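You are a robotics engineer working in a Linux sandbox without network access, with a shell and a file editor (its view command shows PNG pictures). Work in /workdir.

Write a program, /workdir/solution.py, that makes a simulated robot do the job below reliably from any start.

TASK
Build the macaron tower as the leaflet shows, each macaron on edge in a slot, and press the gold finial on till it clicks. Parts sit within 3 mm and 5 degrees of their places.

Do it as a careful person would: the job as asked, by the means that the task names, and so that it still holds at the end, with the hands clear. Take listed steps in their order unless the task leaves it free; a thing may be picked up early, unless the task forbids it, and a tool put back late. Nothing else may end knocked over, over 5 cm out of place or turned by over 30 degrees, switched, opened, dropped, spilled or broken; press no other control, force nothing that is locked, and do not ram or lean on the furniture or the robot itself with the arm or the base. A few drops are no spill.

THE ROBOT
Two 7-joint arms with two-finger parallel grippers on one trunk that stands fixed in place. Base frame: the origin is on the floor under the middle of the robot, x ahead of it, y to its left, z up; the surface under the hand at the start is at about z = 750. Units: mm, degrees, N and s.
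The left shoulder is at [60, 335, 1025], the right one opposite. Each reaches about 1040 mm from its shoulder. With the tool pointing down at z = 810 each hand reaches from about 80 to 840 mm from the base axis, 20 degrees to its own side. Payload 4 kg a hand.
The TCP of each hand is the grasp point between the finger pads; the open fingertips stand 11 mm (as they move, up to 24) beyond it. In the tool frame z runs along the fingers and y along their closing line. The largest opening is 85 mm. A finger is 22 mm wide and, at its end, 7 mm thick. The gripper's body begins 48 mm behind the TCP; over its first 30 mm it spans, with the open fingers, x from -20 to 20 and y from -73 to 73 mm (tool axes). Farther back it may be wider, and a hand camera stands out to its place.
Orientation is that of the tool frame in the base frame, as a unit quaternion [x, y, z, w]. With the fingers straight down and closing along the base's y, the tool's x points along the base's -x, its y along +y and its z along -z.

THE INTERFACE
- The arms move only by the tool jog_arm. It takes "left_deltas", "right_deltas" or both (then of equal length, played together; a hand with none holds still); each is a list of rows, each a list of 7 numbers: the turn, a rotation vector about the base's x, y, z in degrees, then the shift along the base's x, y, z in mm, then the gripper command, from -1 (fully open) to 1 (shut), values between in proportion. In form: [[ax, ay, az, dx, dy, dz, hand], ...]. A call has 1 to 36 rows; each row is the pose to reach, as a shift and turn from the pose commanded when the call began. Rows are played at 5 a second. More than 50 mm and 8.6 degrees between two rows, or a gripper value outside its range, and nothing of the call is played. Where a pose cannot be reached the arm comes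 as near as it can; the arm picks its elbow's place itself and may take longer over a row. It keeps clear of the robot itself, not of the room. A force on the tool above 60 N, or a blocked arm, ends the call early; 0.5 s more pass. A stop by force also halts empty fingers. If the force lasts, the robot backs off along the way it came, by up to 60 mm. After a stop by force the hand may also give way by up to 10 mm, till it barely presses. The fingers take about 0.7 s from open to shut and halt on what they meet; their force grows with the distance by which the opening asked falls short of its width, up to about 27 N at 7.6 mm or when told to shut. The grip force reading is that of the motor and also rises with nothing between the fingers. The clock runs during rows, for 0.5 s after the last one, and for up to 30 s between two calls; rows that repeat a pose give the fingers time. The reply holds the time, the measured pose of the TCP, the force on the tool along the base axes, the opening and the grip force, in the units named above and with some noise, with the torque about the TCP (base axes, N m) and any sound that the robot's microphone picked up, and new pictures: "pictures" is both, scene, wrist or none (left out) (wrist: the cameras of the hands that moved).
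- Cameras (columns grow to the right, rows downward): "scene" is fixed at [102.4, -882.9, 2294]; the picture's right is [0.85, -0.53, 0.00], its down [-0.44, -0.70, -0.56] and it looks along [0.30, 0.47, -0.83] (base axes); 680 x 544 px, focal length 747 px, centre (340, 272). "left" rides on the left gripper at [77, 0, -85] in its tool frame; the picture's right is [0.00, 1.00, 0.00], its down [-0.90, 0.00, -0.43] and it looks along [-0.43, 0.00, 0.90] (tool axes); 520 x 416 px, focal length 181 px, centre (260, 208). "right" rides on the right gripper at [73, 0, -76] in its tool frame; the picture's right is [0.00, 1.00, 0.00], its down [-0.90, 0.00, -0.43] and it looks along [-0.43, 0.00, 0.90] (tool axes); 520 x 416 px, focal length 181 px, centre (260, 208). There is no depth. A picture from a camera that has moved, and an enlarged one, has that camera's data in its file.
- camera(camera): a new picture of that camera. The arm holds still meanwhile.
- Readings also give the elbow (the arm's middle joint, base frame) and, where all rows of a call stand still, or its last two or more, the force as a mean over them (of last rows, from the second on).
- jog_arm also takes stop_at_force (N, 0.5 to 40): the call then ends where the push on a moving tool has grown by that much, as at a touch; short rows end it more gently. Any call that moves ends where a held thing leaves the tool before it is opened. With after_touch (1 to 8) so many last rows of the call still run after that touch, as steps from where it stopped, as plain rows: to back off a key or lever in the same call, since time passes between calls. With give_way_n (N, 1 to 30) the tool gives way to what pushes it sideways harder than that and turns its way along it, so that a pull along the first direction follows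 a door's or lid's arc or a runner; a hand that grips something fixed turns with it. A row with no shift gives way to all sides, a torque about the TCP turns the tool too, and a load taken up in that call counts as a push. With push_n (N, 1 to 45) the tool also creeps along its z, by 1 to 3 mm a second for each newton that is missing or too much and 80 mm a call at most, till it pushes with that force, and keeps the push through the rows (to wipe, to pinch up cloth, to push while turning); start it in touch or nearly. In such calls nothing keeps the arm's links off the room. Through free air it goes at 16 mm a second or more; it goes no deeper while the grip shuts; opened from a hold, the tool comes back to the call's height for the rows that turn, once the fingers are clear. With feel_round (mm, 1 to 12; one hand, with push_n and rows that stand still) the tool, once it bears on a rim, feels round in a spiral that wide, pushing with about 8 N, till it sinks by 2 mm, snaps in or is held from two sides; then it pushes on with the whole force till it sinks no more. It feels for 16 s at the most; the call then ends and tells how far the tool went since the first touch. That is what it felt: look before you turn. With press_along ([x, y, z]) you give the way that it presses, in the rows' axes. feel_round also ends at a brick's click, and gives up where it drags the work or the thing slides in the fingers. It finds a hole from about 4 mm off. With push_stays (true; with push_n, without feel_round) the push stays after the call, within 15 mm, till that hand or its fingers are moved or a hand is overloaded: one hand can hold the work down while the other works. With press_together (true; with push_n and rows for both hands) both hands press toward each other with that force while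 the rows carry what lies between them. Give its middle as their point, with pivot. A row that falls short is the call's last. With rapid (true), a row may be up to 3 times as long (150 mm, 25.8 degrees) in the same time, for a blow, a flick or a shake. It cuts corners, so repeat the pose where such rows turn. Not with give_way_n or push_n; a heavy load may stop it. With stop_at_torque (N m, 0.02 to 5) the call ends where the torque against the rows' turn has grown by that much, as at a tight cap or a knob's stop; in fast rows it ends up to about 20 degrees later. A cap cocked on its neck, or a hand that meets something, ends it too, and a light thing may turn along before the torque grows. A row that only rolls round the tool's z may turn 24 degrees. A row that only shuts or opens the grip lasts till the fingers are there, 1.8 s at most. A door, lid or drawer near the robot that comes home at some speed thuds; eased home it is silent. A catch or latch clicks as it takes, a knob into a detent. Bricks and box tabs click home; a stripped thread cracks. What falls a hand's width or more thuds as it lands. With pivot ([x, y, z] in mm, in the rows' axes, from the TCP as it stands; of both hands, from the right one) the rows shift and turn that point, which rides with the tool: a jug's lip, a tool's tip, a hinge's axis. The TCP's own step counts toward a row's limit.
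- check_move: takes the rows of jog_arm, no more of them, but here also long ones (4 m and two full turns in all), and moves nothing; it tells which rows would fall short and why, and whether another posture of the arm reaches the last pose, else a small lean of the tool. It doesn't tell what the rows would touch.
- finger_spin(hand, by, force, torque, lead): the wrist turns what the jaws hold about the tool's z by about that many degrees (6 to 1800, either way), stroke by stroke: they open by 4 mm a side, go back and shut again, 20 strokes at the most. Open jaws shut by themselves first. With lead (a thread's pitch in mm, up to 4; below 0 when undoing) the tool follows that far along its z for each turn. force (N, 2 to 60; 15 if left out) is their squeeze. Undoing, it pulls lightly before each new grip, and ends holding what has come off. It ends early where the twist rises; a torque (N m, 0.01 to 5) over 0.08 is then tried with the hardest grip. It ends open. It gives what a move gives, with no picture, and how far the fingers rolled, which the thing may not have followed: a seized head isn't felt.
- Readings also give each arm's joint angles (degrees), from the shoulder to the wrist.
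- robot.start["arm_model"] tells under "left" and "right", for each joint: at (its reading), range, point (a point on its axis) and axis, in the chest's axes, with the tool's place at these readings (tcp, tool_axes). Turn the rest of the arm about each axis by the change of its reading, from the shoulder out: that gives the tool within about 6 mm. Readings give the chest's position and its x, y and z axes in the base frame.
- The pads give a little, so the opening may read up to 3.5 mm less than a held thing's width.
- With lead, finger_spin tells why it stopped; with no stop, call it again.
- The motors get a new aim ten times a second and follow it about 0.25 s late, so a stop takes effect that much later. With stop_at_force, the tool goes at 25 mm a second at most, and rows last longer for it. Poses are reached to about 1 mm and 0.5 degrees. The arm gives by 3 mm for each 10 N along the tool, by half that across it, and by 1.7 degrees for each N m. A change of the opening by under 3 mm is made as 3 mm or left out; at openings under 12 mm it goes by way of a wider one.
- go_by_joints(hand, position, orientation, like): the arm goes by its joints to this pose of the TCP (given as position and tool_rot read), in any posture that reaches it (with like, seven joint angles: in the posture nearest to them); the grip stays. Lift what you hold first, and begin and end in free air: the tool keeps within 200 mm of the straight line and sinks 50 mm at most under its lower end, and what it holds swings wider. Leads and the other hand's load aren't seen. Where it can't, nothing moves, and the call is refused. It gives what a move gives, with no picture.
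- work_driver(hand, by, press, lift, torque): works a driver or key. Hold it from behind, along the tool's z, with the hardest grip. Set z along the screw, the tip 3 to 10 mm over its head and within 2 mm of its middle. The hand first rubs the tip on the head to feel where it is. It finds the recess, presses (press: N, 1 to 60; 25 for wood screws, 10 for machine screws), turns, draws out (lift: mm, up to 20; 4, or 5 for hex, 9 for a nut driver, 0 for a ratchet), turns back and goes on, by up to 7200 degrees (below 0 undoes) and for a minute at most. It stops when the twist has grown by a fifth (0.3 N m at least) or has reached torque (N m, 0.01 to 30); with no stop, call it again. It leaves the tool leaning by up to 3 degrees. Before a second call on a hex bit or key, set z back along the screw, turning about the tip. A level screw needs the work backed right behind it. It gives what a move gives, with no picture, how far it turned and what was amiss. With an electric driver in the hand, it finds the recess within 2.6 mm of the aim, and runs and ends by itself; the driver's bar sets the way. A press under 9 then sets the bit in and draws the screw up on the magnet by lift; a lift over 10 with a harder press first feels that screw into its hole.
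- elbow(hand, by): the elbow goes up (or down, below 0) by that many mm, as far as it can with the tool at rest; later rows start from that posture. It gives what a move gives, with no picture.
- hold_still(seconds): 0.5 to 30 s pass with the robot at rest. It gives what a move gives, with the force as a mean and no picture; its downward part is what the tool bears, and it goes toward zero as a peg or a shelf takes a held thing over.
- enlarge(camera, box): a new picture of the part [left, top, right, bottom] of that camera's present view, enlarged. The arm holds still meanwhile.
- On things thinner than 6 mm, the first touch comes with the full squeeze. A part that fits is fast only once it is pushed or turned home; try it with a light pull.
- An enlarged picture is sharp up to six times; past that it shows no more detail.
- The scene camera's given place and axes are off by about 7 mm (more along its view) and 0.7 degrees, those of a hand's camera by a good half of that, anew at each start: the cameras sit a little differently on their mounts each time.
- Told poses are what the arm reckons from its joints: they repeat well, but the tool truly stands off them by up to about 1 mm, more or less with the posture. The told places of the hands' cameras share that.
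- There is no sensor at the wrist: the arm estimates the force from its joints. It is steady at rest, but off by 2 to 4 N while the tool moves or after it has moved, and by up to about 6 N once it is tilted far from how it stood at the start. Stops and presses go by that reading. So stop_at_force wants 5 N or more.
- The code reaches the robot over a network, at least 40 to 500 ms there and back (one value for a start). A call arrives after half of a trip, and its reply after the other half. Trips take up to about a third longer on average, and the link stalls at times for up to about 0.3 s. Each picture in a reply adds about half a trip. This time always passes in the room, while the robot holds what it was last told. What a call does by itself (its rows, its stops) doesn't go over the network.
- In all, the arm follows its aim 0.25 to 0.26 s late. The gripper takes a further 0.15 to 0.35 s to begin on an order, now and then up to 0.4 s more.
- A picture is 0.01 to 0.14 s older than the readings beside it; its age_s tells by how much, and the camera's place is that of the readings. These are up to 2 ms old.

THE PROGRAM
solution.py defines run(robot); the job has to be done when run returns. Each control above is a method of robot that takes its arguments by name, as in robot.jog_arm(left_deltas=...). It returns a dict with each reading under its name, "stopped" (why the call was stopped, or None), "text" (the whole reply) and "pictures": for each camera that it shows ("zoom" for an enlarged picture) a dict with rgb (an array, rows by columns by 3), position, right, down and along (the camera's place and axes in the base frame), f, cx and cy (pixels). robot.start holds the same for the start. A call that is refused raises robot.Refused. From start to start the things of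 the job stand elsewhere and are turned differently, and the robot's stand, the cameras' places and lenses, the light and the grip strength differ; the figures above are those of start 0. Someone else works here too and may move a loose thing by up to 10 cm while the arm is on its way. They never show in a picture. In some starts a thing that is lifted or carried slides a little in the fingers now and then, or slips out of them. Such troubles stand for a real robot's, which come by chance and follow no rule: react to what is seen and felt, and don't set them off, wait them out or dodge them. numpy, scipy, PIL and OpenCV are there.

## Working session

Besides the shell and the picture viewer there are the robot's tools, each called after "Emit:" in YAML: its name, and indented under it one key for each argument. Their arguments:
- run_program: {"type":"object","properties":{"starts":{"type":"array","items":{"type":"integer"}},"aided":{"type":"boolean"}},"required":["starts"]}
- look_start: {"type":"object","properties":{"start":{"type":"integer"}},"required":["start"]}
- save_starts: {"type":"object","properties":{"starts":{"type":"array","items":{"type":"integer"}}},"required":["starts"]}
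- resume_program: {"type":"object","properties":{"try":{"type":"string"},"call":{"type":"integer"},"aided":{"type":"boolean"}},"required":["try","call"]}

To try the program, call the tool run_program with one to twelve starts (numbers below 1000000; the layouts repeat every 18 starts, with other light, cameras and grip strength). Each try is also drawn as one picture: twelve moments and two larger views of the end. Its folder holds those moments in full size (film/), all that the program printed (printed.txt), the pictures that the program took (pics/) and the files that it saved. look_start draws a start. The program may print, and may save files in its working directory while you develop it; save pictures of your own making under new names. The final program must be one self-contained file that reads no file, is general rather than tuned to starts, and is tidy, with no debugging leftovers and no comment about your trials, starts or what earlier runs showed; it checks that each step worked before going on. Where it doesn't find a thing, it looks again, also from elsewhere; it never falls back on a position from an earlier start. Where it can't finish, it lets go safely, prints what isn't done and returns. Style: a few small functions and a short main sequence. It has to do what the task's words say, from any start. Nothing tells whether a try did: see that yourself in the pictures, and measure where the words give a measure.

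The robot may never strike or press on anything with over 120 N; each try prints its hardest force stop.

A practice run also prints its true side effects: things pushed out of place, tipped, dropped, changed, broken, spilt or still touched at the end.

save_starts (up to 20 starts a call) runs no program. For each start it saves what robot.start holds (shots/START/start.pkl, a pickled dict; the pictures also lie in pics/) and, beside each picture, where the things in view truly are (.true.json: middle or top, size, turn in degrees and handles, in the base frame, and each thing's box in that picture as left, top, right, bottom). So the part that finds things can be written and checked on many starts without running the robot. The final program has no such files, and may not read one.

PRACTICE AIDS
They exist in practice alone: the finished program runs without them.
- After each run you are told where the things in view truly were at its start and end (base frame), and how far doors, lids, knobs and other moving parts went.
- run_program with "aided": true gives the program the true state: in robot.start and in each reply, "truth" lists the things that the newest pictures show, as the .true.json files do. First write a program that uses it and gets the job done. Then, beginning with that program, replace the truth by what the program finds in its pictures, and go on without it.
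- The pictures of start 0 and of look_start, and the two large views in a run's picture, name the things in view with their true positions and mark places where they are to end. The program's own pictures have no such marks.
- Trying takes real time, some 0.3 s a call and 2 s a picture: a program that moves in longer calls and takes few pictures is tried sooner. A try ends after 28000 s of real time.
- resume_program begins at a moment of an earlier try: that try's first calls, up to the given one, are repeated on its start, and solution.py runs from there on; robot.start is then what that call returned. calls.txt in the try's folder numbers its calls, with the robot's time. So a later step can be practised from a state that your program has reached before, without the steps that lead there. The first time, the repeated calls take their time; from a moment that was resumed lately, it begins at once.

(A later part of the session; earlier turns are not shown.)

```bash
cd /workdir; cat src/a_geometry.py src/b_parts.py src/c_seeing.py
```

```text
"""Builds the macaron tower, guided by the hand cameras. Units: mm, degrees, N. Poses are 4 x 4 matrices."""
from dataclasses import dataclass, replace

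import cv2
import numpy as np
from scipy.ndimage import map_coordinates, maximum_filter
from scipy.optimize import linear_sum_assignment
from scipy.spatial.transform import Rotation

X, Y, Z = np.eye(3)
TABLE = 750.0
AREA = (220, 1010), (-660, 660)  # where on the table to look for parts


class Trouble(Exception):
    """A step did not come off."""


# ---------------------------------------------------------------- geometry

def unit(v):
    return v / (np.linalg.norm(v, axis=-1, keepdims=True) + 1e-9)


def dot(a, b):
    return np.sum(a * b, axis=-1)


def twist(a, b, axis):
    """The angle from a to b about the axis."""
    return np.degrees(np.arctan2(dot(np.cross(a, b), axis), dot(a, b)))


def frame(axes=np.eye(3), origin=np.zeros(3)):
    pose = np.zeros(np.broadcast_shapes(np.shape(axes)[:-2], np.shape(origin)[:-1]) + (4, 4))
    pose[..., :3, :3], pose[..., :3, 3], pose[..., 3, 3] = axes, origin, 1
    return pose


def shift(by):
    return frame(origin=by)


def turn(axis, degrees):
    return frame(Rotation.from_rotvec(np.multiply.outer(degrees, axis), degrees=True).as_matrix())


def nudged(pose, by):
    """The pose shifted by by[:3] and turned about its own origin by by[3:], both along the outer axes."""
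    return frame(Rotation.from_rotvec(by[3:], degrees=True).as_matrix() @ pose[:3, :3], pose[:3, 3] + by[:3])


def offset(start, end):
    """The nudge that takes one pose to the other."""
    return np.r_[end[:3, 3] - start[:3, 3], Rotation.from_matrix(end[:3, :3] @ start[:3, :3].T).as_rotvec(degrees=True)]


def raised(pose, height):
    return shift(max(height - pose[2, 3], 0) * Z) @ pose


def apply(pose, points):
    return points @ pose[:3, :3].T + pose[:3, 3]


def circle(radius, height, count=48):
    angles = np.linspace(0, 2 * np.pi, count, endpoint=False)
    return np.c_[radius * np.cos(angles), radius * np.sin(angles), np.full(count, height)]


def solid(*profile):
    """Points on a convex body of revolution, from its (radius, height) profile."""
    return np.vstack([circle(radius, height) for radius, height in profile])


def box(xs, ys, zs, spacing=np.inf):
    """A grid of points that fills a box; by default its corners."""
    ticks = [np.linspace(a, b, 2 + int(abs(b - a) / spacing)) for a, b in (xs, ys, zs)]
    return np.stack(np.meshgrid(*ticks), -1).reshape(-1, 3)


inverse = np.linalg.inv


# ---------------------------------------------------------------- the parts

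HUB, PEG, STOREY = 20, 13, 64  # over a plate's face: its hub, the peg on that, and the next plate
SEAT, THICKNESS = 20, 26  # a macaron's radius and thickness
RACK, WALL = 10, 16  # the height of a rack's floor, and of a slot's side walls
SLOT_WALLS = [sides for way in (1, -1) for sides in [((-14, 14), (15 * way, 18.5 * way), (0, WALL)), ((18 * way, 21 * way), (-14, 14), (0, 12))]]


@dataclass(eq=False)
class Kind:
    name: str
    colour: str
    solids: list  # convex pieces about the part's z
    grip: float  # where on that axis the fingers take it
    width: float  # its diameter there
    stances: list  # ways to rest on the table, the handiest first: (tilt of its axis, height of its grip point)
    length: float = 0  # from end to end
    drop: float = 0  # how far it may fall into its place
    slots: tuple = ()  # plates only: what each slot holds, their distance from the middle, and the gold ring's radius
    slot_radius: float = 0
    ring: float = 0


@dataclass(eq=False)
class Part:
    kind: Kind
    pose: np.ndarray

    def bodies(self):
        return [apply(self.pose, body) for body in self.kind.solids]

    def grip_point(self):
        return apply(self.pose, self.kind.grip * Z)


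def macaron(colour):
    shell = [(20.4, 3), (20.4, 5.5), (19.8, 8), (17.7, 10.5), (12, 12.7), (5, 13.5)]
    body = solid(*shell, *[(radius, -height) for radius, height in shell])
    return Kind(f"{colour} macaron", colour, [body], 0, 2 * SEAT, [(90, SEAT), (0, THICKNESS / 2)], THICKNESS, drop=4)


def plate(name, foot, slots, slot_radius, ring):
    """A plate's origin is the middle of its face, and its x points at a slot."""
    solids = [solid((ring + 1.5, -4), (ring + 1.5, 0)), solid((15, 0), (15, HUB)), solid((7.5, HUB), (7.5, HUB + PEG))]
    return Kind(name, "ring", solids, HUB + PEG, 15, [(0, foot + HUB + PEG)], slots=(None,) * slots, slot_radius=slot_radius, ring=ring)


PURPLE, TEAL, WHITE = MACARONS = [macaron(colour) for colour in ("purple", "teal", "white")]
BASE = plate("base", 14.2, 5, 70, 95.5)
LARGE = plate("large tier", 4.2, 4, 55, 79.5)
SMALL = plate("small tier", 4.2, 3, 40, 64.4)
COLUMN = Kind("column", "gold", [solid((12.4, 0), (12.4, 40)), solid((7.3, 40), (7.3, 51), (5.8, 53))],
              26, 26, [(0, 26), (90, 13)], 53)
BALL = solid(*[(15.5 * np.cos(angle), 42.5 + 15.5 * np.sin(angle)) for angle in np.linspace(-1.5, 1.5, 15)])
FINIAL = Kind("finial", "gold", [solid((12.5, 0), (12.5, 18.5), (11.5, 19.5)), solid((7, 19.5), (6.5, 30)), BALL],
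              42.5, 31, [(0, 42.5), (86, 15.5)], 58)
LEAFLET = [BASE] + [PURPLE] * 5 + [COLUMN, LARGE] + [TEAL] * 4 + [COLUMN, SMALL] + [WHITE] * 3 + [FINIAL]


def slot_frames(kind):
    return turn(Z, np.linspace(0, 360, len(kind.slots), endpoint=False)) @ shift(kind.slot_radius * X)


def resting(kind, stance, spot, heading):
    """The pose of a part at rest in this stance, with its grip point over a spot on the table."""
    tilt, height = stance
    return shift(np.r_[spot[:2], TABLE + height]) @ turn(Z, heading) @ turn(Y, tilt) @ shift(-kind.grip * Z)


def look_alikes(kind):
    """The turns after which a part looks the same."""
    spins = turn(Z, np.linspace(0, 360, len(kind.slots) or 72, endpoint=False))
    return np.r_[spins, spins @ turn(X, 180)] if kind in MACARONS else spins


def finger_tip(gap):
    """How far the fingertips stand beyond the TCP."""
    return 24 - 13 * max(0, (gap - 15) / 70) ** 2


def hand_boxes(gap, opened):
    """Boxes in the tool frame that the hand fills between two openings: six for the fingers, then body, camera and wrist."""
    tip, near, far = finger_tip(gap), gap / 2, opened / 2
    finger = [(11, far + 7.5, tip - 12, tip), (11.5, far + 14, tip - 38, tip - 12), (20, far + 34, -75, tip - 38)]
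    boxes = [((-x, x), (side * near, side * y), (z0, z1)) for x, y, z0, z1 in finger for side in (1, -1)]
    return boxes + [((-62, 45), (-60, 60), (-130, -62)), ((50, 108), (-25, 25), (-130, -68)), ((-52, 90), (-55, 55), (-200, -130))]


# ---------------------------------------------------------------- seeing

# A fit's leeway along and about the axes: of the tool for a held part, else of the robot's base.
AT_REST, TUMBLED = (10, 10, .1, .1, .1, 15), (10, 10, 15, 20, 20, 20)
JUST_SET, IN_HAND, BY_THE_PEG = (2, 2, 1, 3, 3, 4), (3, .3, 3, 1, 8, 1), (3, .3, 3, 3, 8, 10)


def ramp(value, low, high):
    return np.clip((value - low) / (high - low), 0, 1)


# How much a pixel looks like each thing, from its brightness and its red-blue and green-magenta tints (the table: 1, 0, 0).
LOOKS = {
    "purple": lambda light, warm, green: ramp(-green, .08, .28) * ramp(-warm, -.1, .05),
    "teal": lambda light, warm, green: ramp(-warm, .1, .4) * ramp(green, .05, .15),
    "white": lambda light, warm, green: ramp(warm * light, .04, .085) * ramp(-warm, -.36, -.22) * ramp(-abs(green), -.09, -.05),
    "gold": lambda light, warm, green: ramp(warm * np.sqrt(light), .1, .4) * ramp(green - .06 * warm, .015, .05),
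    "gilt": lambda light, warm, green: ramp(warm * np.sqrt(light), .1, .5) * (.6 + .4 * ramp(green - .06 * warm, .015, .05)),
    "wood": lambda light, warm, green: ramp(warm, .2, .4) * ramp(-abs(green - .03), -.11, -.05),
    "ring": lambda light, warm, green: ramp(warm, 0, .6),
    "wall": lambda light, warm, green: 4 * np.log(light),
}


class View:
    """A hand camera's picture. The mount's error and the table's colour are taken out; hidden bodies are masked."""

    def __init__(self, picture, eye, grey, hidden):
        axes = Rotation.from_matrix(np.c_[picture["right"], picture["down"], picture["along"]]).as_matrix()
        self.pose = frame(axes, picture["position"]) @ eye
        self.focal, self.centre = picture["f"], np.array([picture["cx"], picture["cy"]])
        self.rgb = cv2.GaussianBlur(np.float32(picture["rgb"]), (0, 0), 1) / grey
        self.maps = {"clear": np.ones(self.rgb.shape[:2], np.float32)}
        for body in hidden:
            cv2.fillConvexPoly(self.maps["clear"], cv2.convexHull(np.int32(self.project(body))), 0)

    def depth(self, points):
        return np.maximum((points - self.pose[:3, 3]) @ self.pose[:3, 2], 5)

    def project(self, points):
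        return self.centre + self.focal * (points - self.pose[:3, 3]) @ self.pose[:3, :2] / self.depth(points)[..., None]

    def behind(self, point, height):
        """Where the line of sight through a point comes to this height."""
        camera = self.pose[:3, 3]
        return camera + (point - camera) * (height - camera[2]) / (point[2] - camera[2])

    def sample(self, name, pixels):
        if name not in self.maps:
            red, green, blue = np.moveaxis(self.rgb, -1, 0)
            light = (red + green + blue) / 3 + .05
            self.maps[name] = LOOKS[name](light, (red - blue) / light, (green - (red + blue) / 2) / light)
        return map_coordinates(self.maps[name], [pixels[..., 1] - .5, pixels[..., 0] - .5], order=1)


def silhouette(view, kind, pose):
    """Points and tangents along a part's outline as this view sees it, in the part's frame."""
    shadows = [np.float32(view.project(apply(pose, body))) for body in kind.solids]
    hulls = [cv2.convexHull(shadow, returnPoints=False)[:, 0] for shadow in shadows]
    found = []
    for body, shadow, hull in zip(kind.solids, shadows, hulls):
        loop = np.r_[hull, hull[0]]
        run = np.r_[0, np.cumsum(np.linalg.norm(np.diff(shadow[loop], axis=0), axis=1))]
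        stops = np.arange(0, run[-1], 2 * view.focal / view.depth(pose[:3, 3]))
        points, ahead = (np.stack([np.interp(stops + d, run, c) for c in body[loop].T], 1) for d in (0, .1))
        for point, next_point, pixel in zip(points, ahead, view.project(apply(pose, points))):
            if all(s is shadow or cv2.pointPolygonTest(s[h], tuple(pixel), True) < -3 for s, h in zip(shadows, hulls)):
                found.append((point, unit(next_point - point)))
    return np.array(found).reshape(-1, 2, 3).transpose(1, 0, 2)


def lines(view, kind, pose):
    """What shows where a part is: (look, pattern across the line, its half width, points, tangents) for each line."""
    if kind.slots:
        ring = circle(kind.ring, 0, 160)
        found = [("ring", "ridge", 2.6, ring, unit(np.cross(Z, ring)))]
        crests = np.vstack([np.linspace((-9, y, WALL), (9, y, WALL), 6) for y in (-16.3, 16.3)])
        filling = np.array([(-7, 0, 38.7), (0, 0, 40), (7, 0, 38.7)])
        for slot, held in zip(slot_frames(kind), kind.slots):
            *sign, points = (held.colour, "groove", 4, filling) if held else ("wall", "ridge", 1.6, crests)
            found.append((*sign, apply(slot, points), np.tile(slot[:3, 0], (len(points), 1))))
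        return found
    look = "gilt" if kind.colour == "gold" else kind.colour  # at its outline, gold takes on the tints around it
    found = [(look, "edge", .8, *silhouette(view, kind, pose))]
    if kind in MACARONS:
        filling = circle(20, 0, 72)
        facing = dot(unit(filling), unit(apply(inverse(pose), view.pose[:3, 3]) - filling)) > .35
        found.append((kind.colour, "groove", 4, filling[facing], unit(np.cross(Z, filling[facing]))))
    return found


def match(view, kind, pose, reach):
    """Searches across the part's lines. Gives their points, the pixels found, the normals (mm a pixel) and the hits."""
    found, steps = [], np.linspace(-reach, reach, 41)
    for look, pattern, half, points, tangents in lines(view, kind, pose):
        pixels = view.project(apply(pose, points))
        normals = unit(view.project(apply(pose, points + tangents)) - pixels) @ [[0, -1], [1, 0]]
        scale = view.focal / view.depth(apply(pose, points))[:, None]
        def across(name, by):
            return view.sample(name, pixels[:, None] + ((steps + by) * scale)[..., None] * normals[:, None])
        before, middle, after = across(look, -half), across(look, 0), across(look, half)
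        response = {"edge": before - after, "ridge": middle - np.maximum(before, after),
                    "groove": np.minimum(before, after) - middle}[pattern]
        best = np.argmax(response * (1 - .4 * (steps / reach) ** 2), 1)
        peak = response[np.arange(len(best)), best]
        weight = np.maximum(response - .5 * peak[:, None], 1e-9) * (abs(steps - steps[best, None]) < half + .3)
        pixels = pixels + (weight @ steps / weight.sum(1))[:, None] * scale * normals
        seen = across("clear", 0)[:, 10:31].min(1) > .5
        found.append([column[seen] for column in (points, pixels, normals / scale, peak > .12)])
    return [np.concatenate(column) for column in zip(*found)]


def misses(view, pose, matched):
    """How far the lines' points lie off what was found, in mm."""
    points, pixels, normals, hits = matched
    return dot(view.project(apply(pose, points)) - pixels, normals)[hits]


def agreement(view, kind, pose):
    """The share of the part's lines that the picture bears out."""
    matched = match(view, kind, pose, 2)
    return np.sum(abs(misses(view, pose, matched)) < .8) / max(len(matched[0]), 30)


def solve(errors, guess, spreads, tolerance):
    """A robust Gauss-Newton step on parameters that are expected within these spreads of zero."""
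    error = errors(guess)
    slopes = np.stack([(errors(guess + .01 * e) - error) / .01 for e in np.eye(len(guess))], 1)
    prior, step = 1 / np.square(spreads), np.zeros(len(guess))
    for _ in range(8):
        weighted = slopes.T / (1 + ((error + slopes @ step) / tolerance) ** 2)
        step = -np.linalg.solve(weighted @ slopes + np.diag(prior), weighted @ error + prior * guess)
    return guess + step


def fit(view, kind, pose, spreads, axes=np.eye(4)):
    """Fits a part near this pose; spreads is its leeway along and about the axes. Gives the pose and its agreement."""
    def posed(by):
        return axes @ nudged(inverse(axes) @ pose @ shift(kind.grip * Z), by) @ shift(-kind.grip * Z)
    by = np.zeros(6)
    for reach in (9, 7, 5, 3, 2):
        matched = match(view, kind, posed(by), reach)
        by = solve(lambda b: misses(view, posed(b), matched), by, spreads, reach / 5)
    return posed(by), agreement(view, kind, posed(by))


def from_above(view, look, height, cell=2):
    """A look as a map of the level plane at this height, with the places of its cells."""
    places = np.stack(np.meshgrid(*[np.arange(*span, cell) for span in AREA], [height], indexing="ij"), -1)[:, :, 0]
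    pixels = view.project(places)
    return np.float32(view.sample(look, pixels) * view.sample("clear", pixels)), places


def blobs(view, colour):
    """Places where something of this colour and about a macaron's size may be, the likeliest first."""
    chart, places = from_above(view, colour, TABLE + 28)
    chart = cv2.GaussianBlur(chart, (0, 0), 4.5) - cv2.GaussianBlur(chart, (0, 0), 14)
    peaks = (chart == maximum_filter(chart, 17)) & (chart > .2)
    return places[peaks][np.argsort(-chart[peaks])]


def find_racks(view):
    """The outlines of the wooden racks, or of as much of them as is in view."""
    chart, places = from_above(view, "wood", TABLE + RACK)
    contours, _ = cv2.findContours(np.uint8(chart > .5), cv2.RETR_EXTERNAL, cv2.CHAIN_APPROX_SIMPLE)
    hulls = [cv2.convexHull(contour)[:, 0] for contour in contours]
    return [places[hull[:, 1], hull[:, 0]] for hull in hulls if cv2.contourArea(hull) > 1200]


def stands_out(view, part):
    """Whether the part is in full view and its colour ends at its outline."""
    outline = view.project(apply(part.pose, silhouette(view, part.kind, part.pose)[0]))
    inside, outside = (view.sample(part.kind.colour, outline + by * (outline - outline.mean(0))) for by in (-.4, .3))
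    return view.sample("clear", outline).mean() > .9 and np.mean(inside - outside) > .4


def likeliest_ring(view, kind, height):
    chart, places = from_above(view, "ring", height)
    ridges = np.minimum(cv2.morphologyEx(chart, cv2.MORPH_TOPHAT, np.ones((5, 5))), .15)
    radii = 2 * np.hypot(*np.mgrid[-56:57, -56:57])
    pattern = np.exp(-((radii - kind.ring) / 3) ** 2) - .5 * np.exp(-((abs(radii - kind.ring) - 8) / 3) ** 2)
    votes = cv2.filter2D(ridges, -1, np.float32(pattern), borderType=cv2.BORDER_CONSTANT)
    return places[np.unravel_index(votes.argmax(), votes.shape)]


def best_fit(view, guesses, spreads):
    """Fits each guessed part and gives the one that agrees best, with its share."""
    fits = [(guess.kind, *fit(view, guess.kind, guess.pose, spreads)) for guess in guesses]
    kind, pose, share = max(fits, key=lambda found: found[2])
    return Part(kind, pose), share


def spun(part):
    """Guesses for a part: a plate's ring fits at any turn, so its slots are looked for all round."""
    steps = 18 // len(part.kind.slots) if part.kind.slots else 0
    return [Part(part.kind, part.pose @ turn(Z, 10 * step)) for step in sorted(range(-steps, steps + 1), key=abs)]


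def locate(view, guesses, leeway=AT_REST, aslant=False):
    """The best fit of a part at rest; or, where that is poor and aslant is set, of one that lies on top of something."""
    part, share = best_fit(view, guesses, leeway)
    if aslant and share < (.75 if part.kind.slots else .6):
        tumbled, better = best_fit(view, guesses, TUMBLED)
        in_view = view.sample("clear", view.project(tumbled.bodies()[0])).mean() > .75
        other_plate = tumbled.kind.slots and tumbled.pose[2, 2] > np.cos(np.radians(3))  # fits as well, at another height
        if better > max(share + .15, .6) and TABLE + 8 < tumbled.grip_point()[2] < TABLE + 220 and in_view and not other_plate:
            return tumbled, better
    return part, share
```

```bash
cd /workdir; cat src/d_arm.py src/e_plan.py
```

```text
# ---------------------------------------------------------------- the arms

def pointing(position, heading, lean=0):
    """A tool pose that points down, then leans toward its camera, which lies toward the heading."""
    return shift(np.asarray(position, float)) @ turn(Z, heading) @ turn(Y, -np.asarray(lean)) @ turn(X, 180)


def seen_end_on(kind, ways, angle=25):
    """Whether, at these tool poses in its frame, the camera looks too nearly along a gold part to tell its tilt."""
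    return (kind.colour == "gold") & (abs(ways[..., 2, :3] @ unit(np.array([-77, 0, 100]))) > np.cos(np.radians(angle)))


class Arm:
    def __init__(self, robot, side):
        self.robot, self.side = robot, side
        self.mirror = np.array([1, 1 if side == "left" else -1, 1])
        self.model, self.chest = robot.start["arm_model"][side], np.array(robot.start["chest position"])
        root, shoulder, _, elbow, _, wrist, _ = np.array(self.model["point"])
        self.shoulder = np.r_[root[:2], shoulder[2]] + self.chest
        self.links = np.linalg.norm([elbow - shoulder, wrist - elbow, self.model["tcp"] - wrist], axis=1)
        self.eye, self.grey = np.eye(4), None  # the camera's error on its mount, and the table's colour in it
        self.held = None  # a part, with its pose in the tool frame
        self.opening, self.clicked = 85, False
        self.read(robot.start)

    def read(self, reply):
        self.pose = frame(Rotation.from_quat(reply[f"{self.side}_tool_rot"]).as_matrix(), reply[f"{self.side}_position"])
        self.gap, self.squeeze = reply[f"{self.side}_finger_gap"], reply[f"{self.side}_grip_force"]
        self.stopped = reply.get("stopped") or ""
        self.clicked |= any(sound in str(reply.get("heard")) for sound in ("click", "snap"))

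    def is_at(self, pose):
        return np.linalg.norm(offset(self.pose, pose)) < 3

    def wrist(self, poses):
        return poses[..., :3, 3] - self.links[2] * poses[..., :3, 2]

    def joints(self, poses):
        """The joint angles for these tool poses with the elbow straight up, away from the wall."""
        upper, fore, _ = self.links
        _, closing, tool = np.moveaxis(poses[..., :3, :3] * self.mirror[:, None] * self.mirror, -1, 0)
        span = (self.wrist(poses) - self.shoulder) * self.mirror
        reach, ahead = np.linalg.norm(span, axis=-1, keepdims=True), unit(span)
        cosine = np.clip((upper ** 2 + reach ** 2 - fore ** 2) / (2 * upper * reach), -.9999, .9999)
        hinge = unit(np.cross(Z, ahead))
        arm = cosine * ahead + np.sqrt(1 - cosine ** 2) * np.cross(ahead, hinge)
        forearm = unit(span - upper * arm)
        knuckle = unit(np.cross(forearm, tool))
        return np.stack([twist(hinge, Y, Z), twist(Z, arm, hinge), 0 * reach[..., 0], twist(arm, forearm, hinge),
                         twist(hinge, knuckle, forearm), twist(forearm, tool, knuckle), twist(knuckle, -closing, tool)], -1)

    def pose_at(self, joints):
        pose = frame(np.transpose(self.model["tool_axes"]), self.model["tcp"])
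        for point, axis, by in list(zip(self.model["point"], self.model["axis"], joints - self.model["at"]))[::-1]:
            pose = shift(point) @ turn(axis, by) @ shift(-np.array(point)) @ pose
        return shift(self.chest) @ pose

    def strain(self, poses):
        """How near these poses bring the arm to its limits: under 1 at ease, infinite beyond them."""
        used = abs(self.joints(poses) - [0, 45, 0, 80, 0, 64, 0]) / [70, 55, 1, 56, 140, 46, 160]
        inboard = self.wrist(poses) @ (Y * self.mirror) < (450 if self.side == "left" else 620)
        return np.where((used.max(-1) < 1) & inboard, np.sum(used ** 6, -1) + .1 * np.sum(used ** 2, -1), np.inf)

    def within_reach(self, pose):
        """The pose, drawn toward the shoulder if the arm would be stretched."""
        span = self.wrist(pose) - self.shoulder
        excess = np.hypot(*span[:2]) - np.sqrt(max((sum(self.links[:2]) - 28) ** 2 - span[2] ** 2, 0))
        return shift(-max(excess, 0) * unit(span * [1, 1, 0])) @ pose

    def jog(self, pose, step=30, **options):
        """Goes straight to the pose; tells whether a touch that was asked for ended the move."""
        way = offset(self.pose, pose)
        count = int(min(34, 1 + max(np.linalg.norm(way[:3]) / step, np.linalg.norm(way[3:]) / 6)))
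        rows = [[*way[3:] * share, *way[:3] * share, 1 - 2 * self.opening / 85] for share in [*np.arange(1, count + 1) / count, 1]]
        return self.order(self.robot.jog_arm, **{f"{self.side}_deltas": np.array(rows).tolist()}, **options)

    def order(self, control, **arguments):
        """Calls a control and watches over the held part; tells whether a touch that was asked for ended the call."""
        self.read(control(**arguments))
        slipped = "left the tool" in self.stopped
        if self.held and (slipped or self.squeeze < 1):
            self.check_grip()
        if self.stopped and (self.held if slipped else "stop_at_force" not in arguments):
            raise Trouble(self.stopped)
        return bool(self.stopped)

    def rise(self, height):
        if self.pose[2, 3] < height - 3:
            self.jog(self.within_reach(raised(self.pose, height)))

    def swing(self, pose, splits=2):
        """Goes to the pose by the joints; where that is refused, in shorter stages."""
        joints = self.joints(pose)
        try:
            self.order(self.robot.go_by_joints, hand=self.side, position=pose[:3, 3].tolist(), like=joints.tolist(),
                       orientation=Rotation.from_matrix(pose[:3, :3]).as_quat().tolist())
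        except self.robot.Refused:
            if splits:
                self.swing(self.pose_at((self.joints(self.pose) + joints) / 2), splits - 1)
                self.swing(pose, splits - 1)
            else:
                self.jog(pose)

    def travel(self, pose, height):
        """Goes to the pose from above, crossing the table no lower than this height."""
        self.rise(height)
        self.swing(self.within_reach(raised(pose, height)))
        if not self.is_at(pose):
            self.jog(pose)

    def stay(self, rows, **options):
        self.order(self.robot.jog_arm, **{f"{self.side}_deltas": [[0] * 6 + [1 - 2 * self.opening / 85]] * rows}, **options)

    def fingers(self, opening):
        self.opening = opening
        self.stay(2)

    def grip(self, kind, width):
        """Shuts on a part; tells whether it is between the fingers. The jaws would crush a macaron that is over
        a millimetre wider than asked, so they come at it again and again until they only just hold it."""
        if kind not in MACARONS:
            self.fingers(width - 9)
            return self.squeeze > 5 and abs(self.gap - width) < 4.5
        opening = width - .7
        for _ in range(14):
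            self.fingers(opening + 3.5)
            self.fingers(opening)
            if 1.9 < self.squeeze < 8 and not self.stopped:
                return True
            opening += .35 if self.squeeze > 1.9 or self.stopped else -.35
        return False

    def check_grip(self):
        """Makes sure that the held part is still there and measures how it sits; tells whether that is much as before."""
        kind, before, share = self.held.kind, self.held.pose, 0
        pose = self.pose @ before
        if not seen_end_on(kind, inverse(before)):
            self.look()
            view = self.look_at(Part(kind, pose), masked=False)
            found, share = fit(view, kind, pose, BY_THE_PEG if kind.slots else IN_HAND, self.pose)
            slide = offset(pose @ shift(kind.grip * Z), found @ shift(kind.grip * Z))
            if share > max(agreement(view, kind, pose) + .05, .4) and (kind is not COLUMN or np.linalg.norm(slide) > 3):
                self.held.pose = inverse(self.pose) @ found
        if self.squeeze < 1 and (share < .5 or kind not in MACARONS):
            self.held = None
            raise Trouble(f"the {kind.name} slipped out of the fingers")
        return np.linalg.norm(offset(before, self.held.pose)[3:]) < 10

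    def view(self, picture, masked=True):
        hidden = [apply(self.pose, box(*sides)) for sides in hand_boxes(self.gap, self.gap)[:6]]
        hidden.append(apply(self.pose, box((-40, 24), (-45, 45), (-75, -45))))
        if self.held and masked:
            hidden += [apply(self.pose, body) for body in self.held.bodies()]
        return View(picture, self.eye, self.grey, hidden)

    def look(self):
        self.picture = self.robot.camera(camera=self.side)["pictures"][self.side]
        return self.view(self.picture)

    def look_at(self, part, masked=True):
        """An enlarged view of the place of a part; look() comes first."""
        wide, size = self.view(self.picture), np.array(self.picture["rgb"].shape[1::-1])
        pixels, margin = wide.project(np.vstack(part.bodies())), 20 * wide.focal / wide.depth(part.pose[:3, 3])
        low, high = np.clip([pixels.min(0) - margin, pixels.max(0) + margin], 0, size)
        half = size / 2 * np.clip(max((high - low) / size), 1 / 6, .98)
        middle = np.clip((low + high) / 2, half, size - half)
        corners = [int(round(value)) for value in (*middle - half, *middle + half)]
        return self.view(self.robot.enlarge(camera=self.side, box=corners)["pictures"]["zoom"], masked)


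# ---------------------------------------------------------------- planning

SLACK, DEEPEST = 14, 10  # how much wider than a part the fingers open, and how far at most they reach past its grip point


class Relief:
    """The height of everything on the table, to the millimetre. The base comes first among the parts.
    The wall is taken to stand just left of them all, and the leaflet to lean away from just behind them."""
    CORNER = np.array([100, -900])

    def __init__(self, parts, racks, rack_slots):
        self.heights = np.full((1200, 1800), TABLE, np.float32)
        bodies = [body for part in parts for body in part.bodies()]
        behind, self.wall = self.cells(np.array([bodies[0][:, 0].max(), max(np.vstack(bodies)[:, 1].max() + 20, 515)]))
        for slot in rack_slots + [part.pose @ slot for part in parts for slot in slot_frames(part.kind)]:
            bodies += [apply(slot, box(*sides)) for sides in SLOT_WALLS]
        layers = [(top, body[body[:, 2] > top - 5.1]) for body in bodies + racks
                  for top in np.arange(body[:, 2].max(), body[:, 2].min() - .1, -5)]
        for top, points in sorted(layers, key=lambda layer: layer[0]):
            cv2.fillConvexPoly(self.heights, cv2.convexHull(self.cells(points)[:, ::-1].copy()), top)
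        self.heights = cv2.dilate(self.heights, cv2.getStructuringElement(cv2.MORPH_ELLIPSE, (5, 5)))
        rows = np.arange(len(self.heights), dtype=np.float32)[:, None]
        foot = np.maximum(maximum_filter(np.max(rows * (self.heights > TABLE), 0), 200), behind) + 20
        self.heights = np.maximum(self.heights, TABLE + 1.7 * (rows - foot))
        self.heights[:, self.wall:] = 2000

    def cells(self, points):
        return np.int32(np.clip(np.rint(points[..., :2] - self.CORNER), 0, np.array(self.heights.shape) - 1))

    def widen(self, margin):
        self.heights[:, :self.wall] = cv2.dilate(self.heights[:, :self.wall], np.ones((2 * margin + 1,) * 2))

    def headroom(self, poses, width, load=()):
        """How far the hand, opening from this width, could sink from each pose before it or its load touches something."""
        boxes = zip(hand_boxes(width + 10, width + SLACK), [4, 4, 8, 8, 16, 16, 22, 18, 36])
        hand = np.vstack([*(box(*sides, spacing) for sides, spacing in boxes), *load])
        points = hand @ np.swapaxes(poses[..., :3, :3], -1, -2) + poses[..., None, :3, 3]
        return np.min(points[..., 2] - self.heights[tuple(np.moveaxis(self.cells(points), -1, 0))], -1)

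    def free_spot(self, radius):
        """The clear spot nearest to where both hands work with ease."""
        spots = box((400, 700), (-420, 420), (TABLE, TABLE), 10)
        room = cv2.distanceTransform(np.uint8(self.heights < TABLE + 1), cv2.DIST_L2, 3)[tuple(self.cells(spots).T)]
        return spots[np.argmin(np.linalg.norm(spots[:, :2] - [450, 0], axis=1) + 20 * np.maximum(radius - room, 0))]


@dataclass
class Plan:
    cost: float
    arm: Arm = None
    part: Part = None
    grasp: np.ndarray = None  # the tool in the part's frame
    width: float = 0
    seat: int = 0


def grasps(part):
    """Ways to take a part, the better sort first: tool poses in its frame, with the fingertips at its axis, and the width."""
    kind, spins = part.kind, turn(Z, np.arange(0, 360, 5))
    across = (spins[::2, None] @ turn(Y, np.arange(0, 360, 5))).reshape(-1, 4, 4), kind.grip, kind.width
    endwise = np.r_[spins @ turn(X, 90), spins @ turn(X, -90)], 0 if kind in MACARONS else kind.length / 2, kind.length
    for turns, middle, width in [endwise, across] if kind in MACARONS else [across] if kind.slots else [across, endwise]:
        rise = (part.pose @ turns)[:, 2]
        usable = (abs(rise[:, 1]) < min(abs(rise[:, 1]).min() + .06, .6)) & (rise[:, 2] < -.45)
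        yield shift(middle * Z) @ turns[usable] @ shift(-finger_tip(width) * Z), width


def effort(arm, tools):
    """The strain of working at these poses and of backing away from them, plus a dislike for leaning."""
    lean = np.degrees(np.arccos(np.clip(-tools[..., 2, 2], -1, 1)))
    steepest = np.where(tools[..., 2, 3] > TABLE + 90, 42, 65)  # a hand that leans far judges the tower's pegs badly
    return arm.strain(tools) + .3 * arm.strain(shift(60 * Z) @ tools) + np.where(lean < steepest, (lean / 65) ** 2, np.inf)


def depth_left(relief, tools, width):
    """How much farther along its axis the open hand could go."""
    return (relief.headroom(tools, width) - 1.5) / np.maximum(-tools[..., 2, 2], .5)


def plan_move(arm, part, goals, relief):
    """The best grasp with which this arm can take the part and put it into one of the goal poses."""
    least = -2 if part.kind in MACARONS else 5.5
    for rank, (ways, width) in enumerate(grasps(part)):
        costs = effort(arm, part.pose @ ways) + 6 * rank + 2 * seen_end_on(part.kind, ways, 31)
        ways, costs = ways[np.isfinite(costs)], costs[np.isfinite(costs)]
        depths = np.minimum(depth_left(relief, part.pose @ ways, width), DEEPEST)
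        ways, costs, depths = ways[depths > least], costs[depths > least], depths[depths > least]
        costs = costs[:, None] + effort(arm, goals @ ways[:, None]) + .15 * (DEEPEST - depths[:, None])
        order = np.argsort(costs, axis=None)[:min(np.isfinite(costs).sum(), 3000)]
        for first in range(0, len(order), 250):
            way, goal = np.unravel_index(order[first:first + 250], costs.shape)
            depth = np.minimum(depths[way], depth_left(relief, shift(part.kind.drop * Z) @ goals[goal] @ ways[way], width))
            total = np.where(depth > least, costs[way, goal] + .15 * (depths[way] - depth), np.inf)
            best = total.argmin()
            if np.isfinite(total[best]):
                return Plan(total[best], arm, part, ways[way[best]] @ shift(depth[best] * Z), width)
    return Plan(np.inf)


def plan_carry(arm, pose, relief, ceiling):
    """Stops by which this arm carries its part to the pose straight and low, so that a slip does least harm; or none."""
    relief.widen(20)
    load = [*arm.held.bodies(), box((-60, 60), (-60, 60), (-360, -200), 30)]  # the wrist counts too
    for height in np.arange(TABLE + 110, ceiling, 15):
        start, end = raised(arm.pose, height), raised(pose, height)
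        halfway = arm.pose_at((arm.joints(start) + arm.joints(end)) / 2)  # for when the wrist must turn the long way round
        for stops in [start, end], [start, frame(halfway[:3, :3], (start + end)[:3, 3] / 2), end]:
            way = np.array([nudged(a, share * offset(a, b)) for a, b in zip(stops, stops[1:]) for share in np.linspace(0, 1, 30)])
            if np.isfinite(arm.strain(way)).all() and relief.headroom(way, arm.gap, load).min() > 20:
                return stops + [pose]
    return []


def plan_delivery(arm, goals, relief):
    """The index of the goal pose that this arm best gives the part it holds, or None."""
    tools = goals @ inverse(arm.held.pose)
    costs = effort(arm, tools)
    shortfall = np.maximum(-relief.headroom(tools, arm.gap), 0)
    costs = np.where(shortfall < arm.held.kind.drop + 2, costs + .5 * shortfall, np.inf)
    return costs.argmin() if np.isfinite(costs.min()) else None
```

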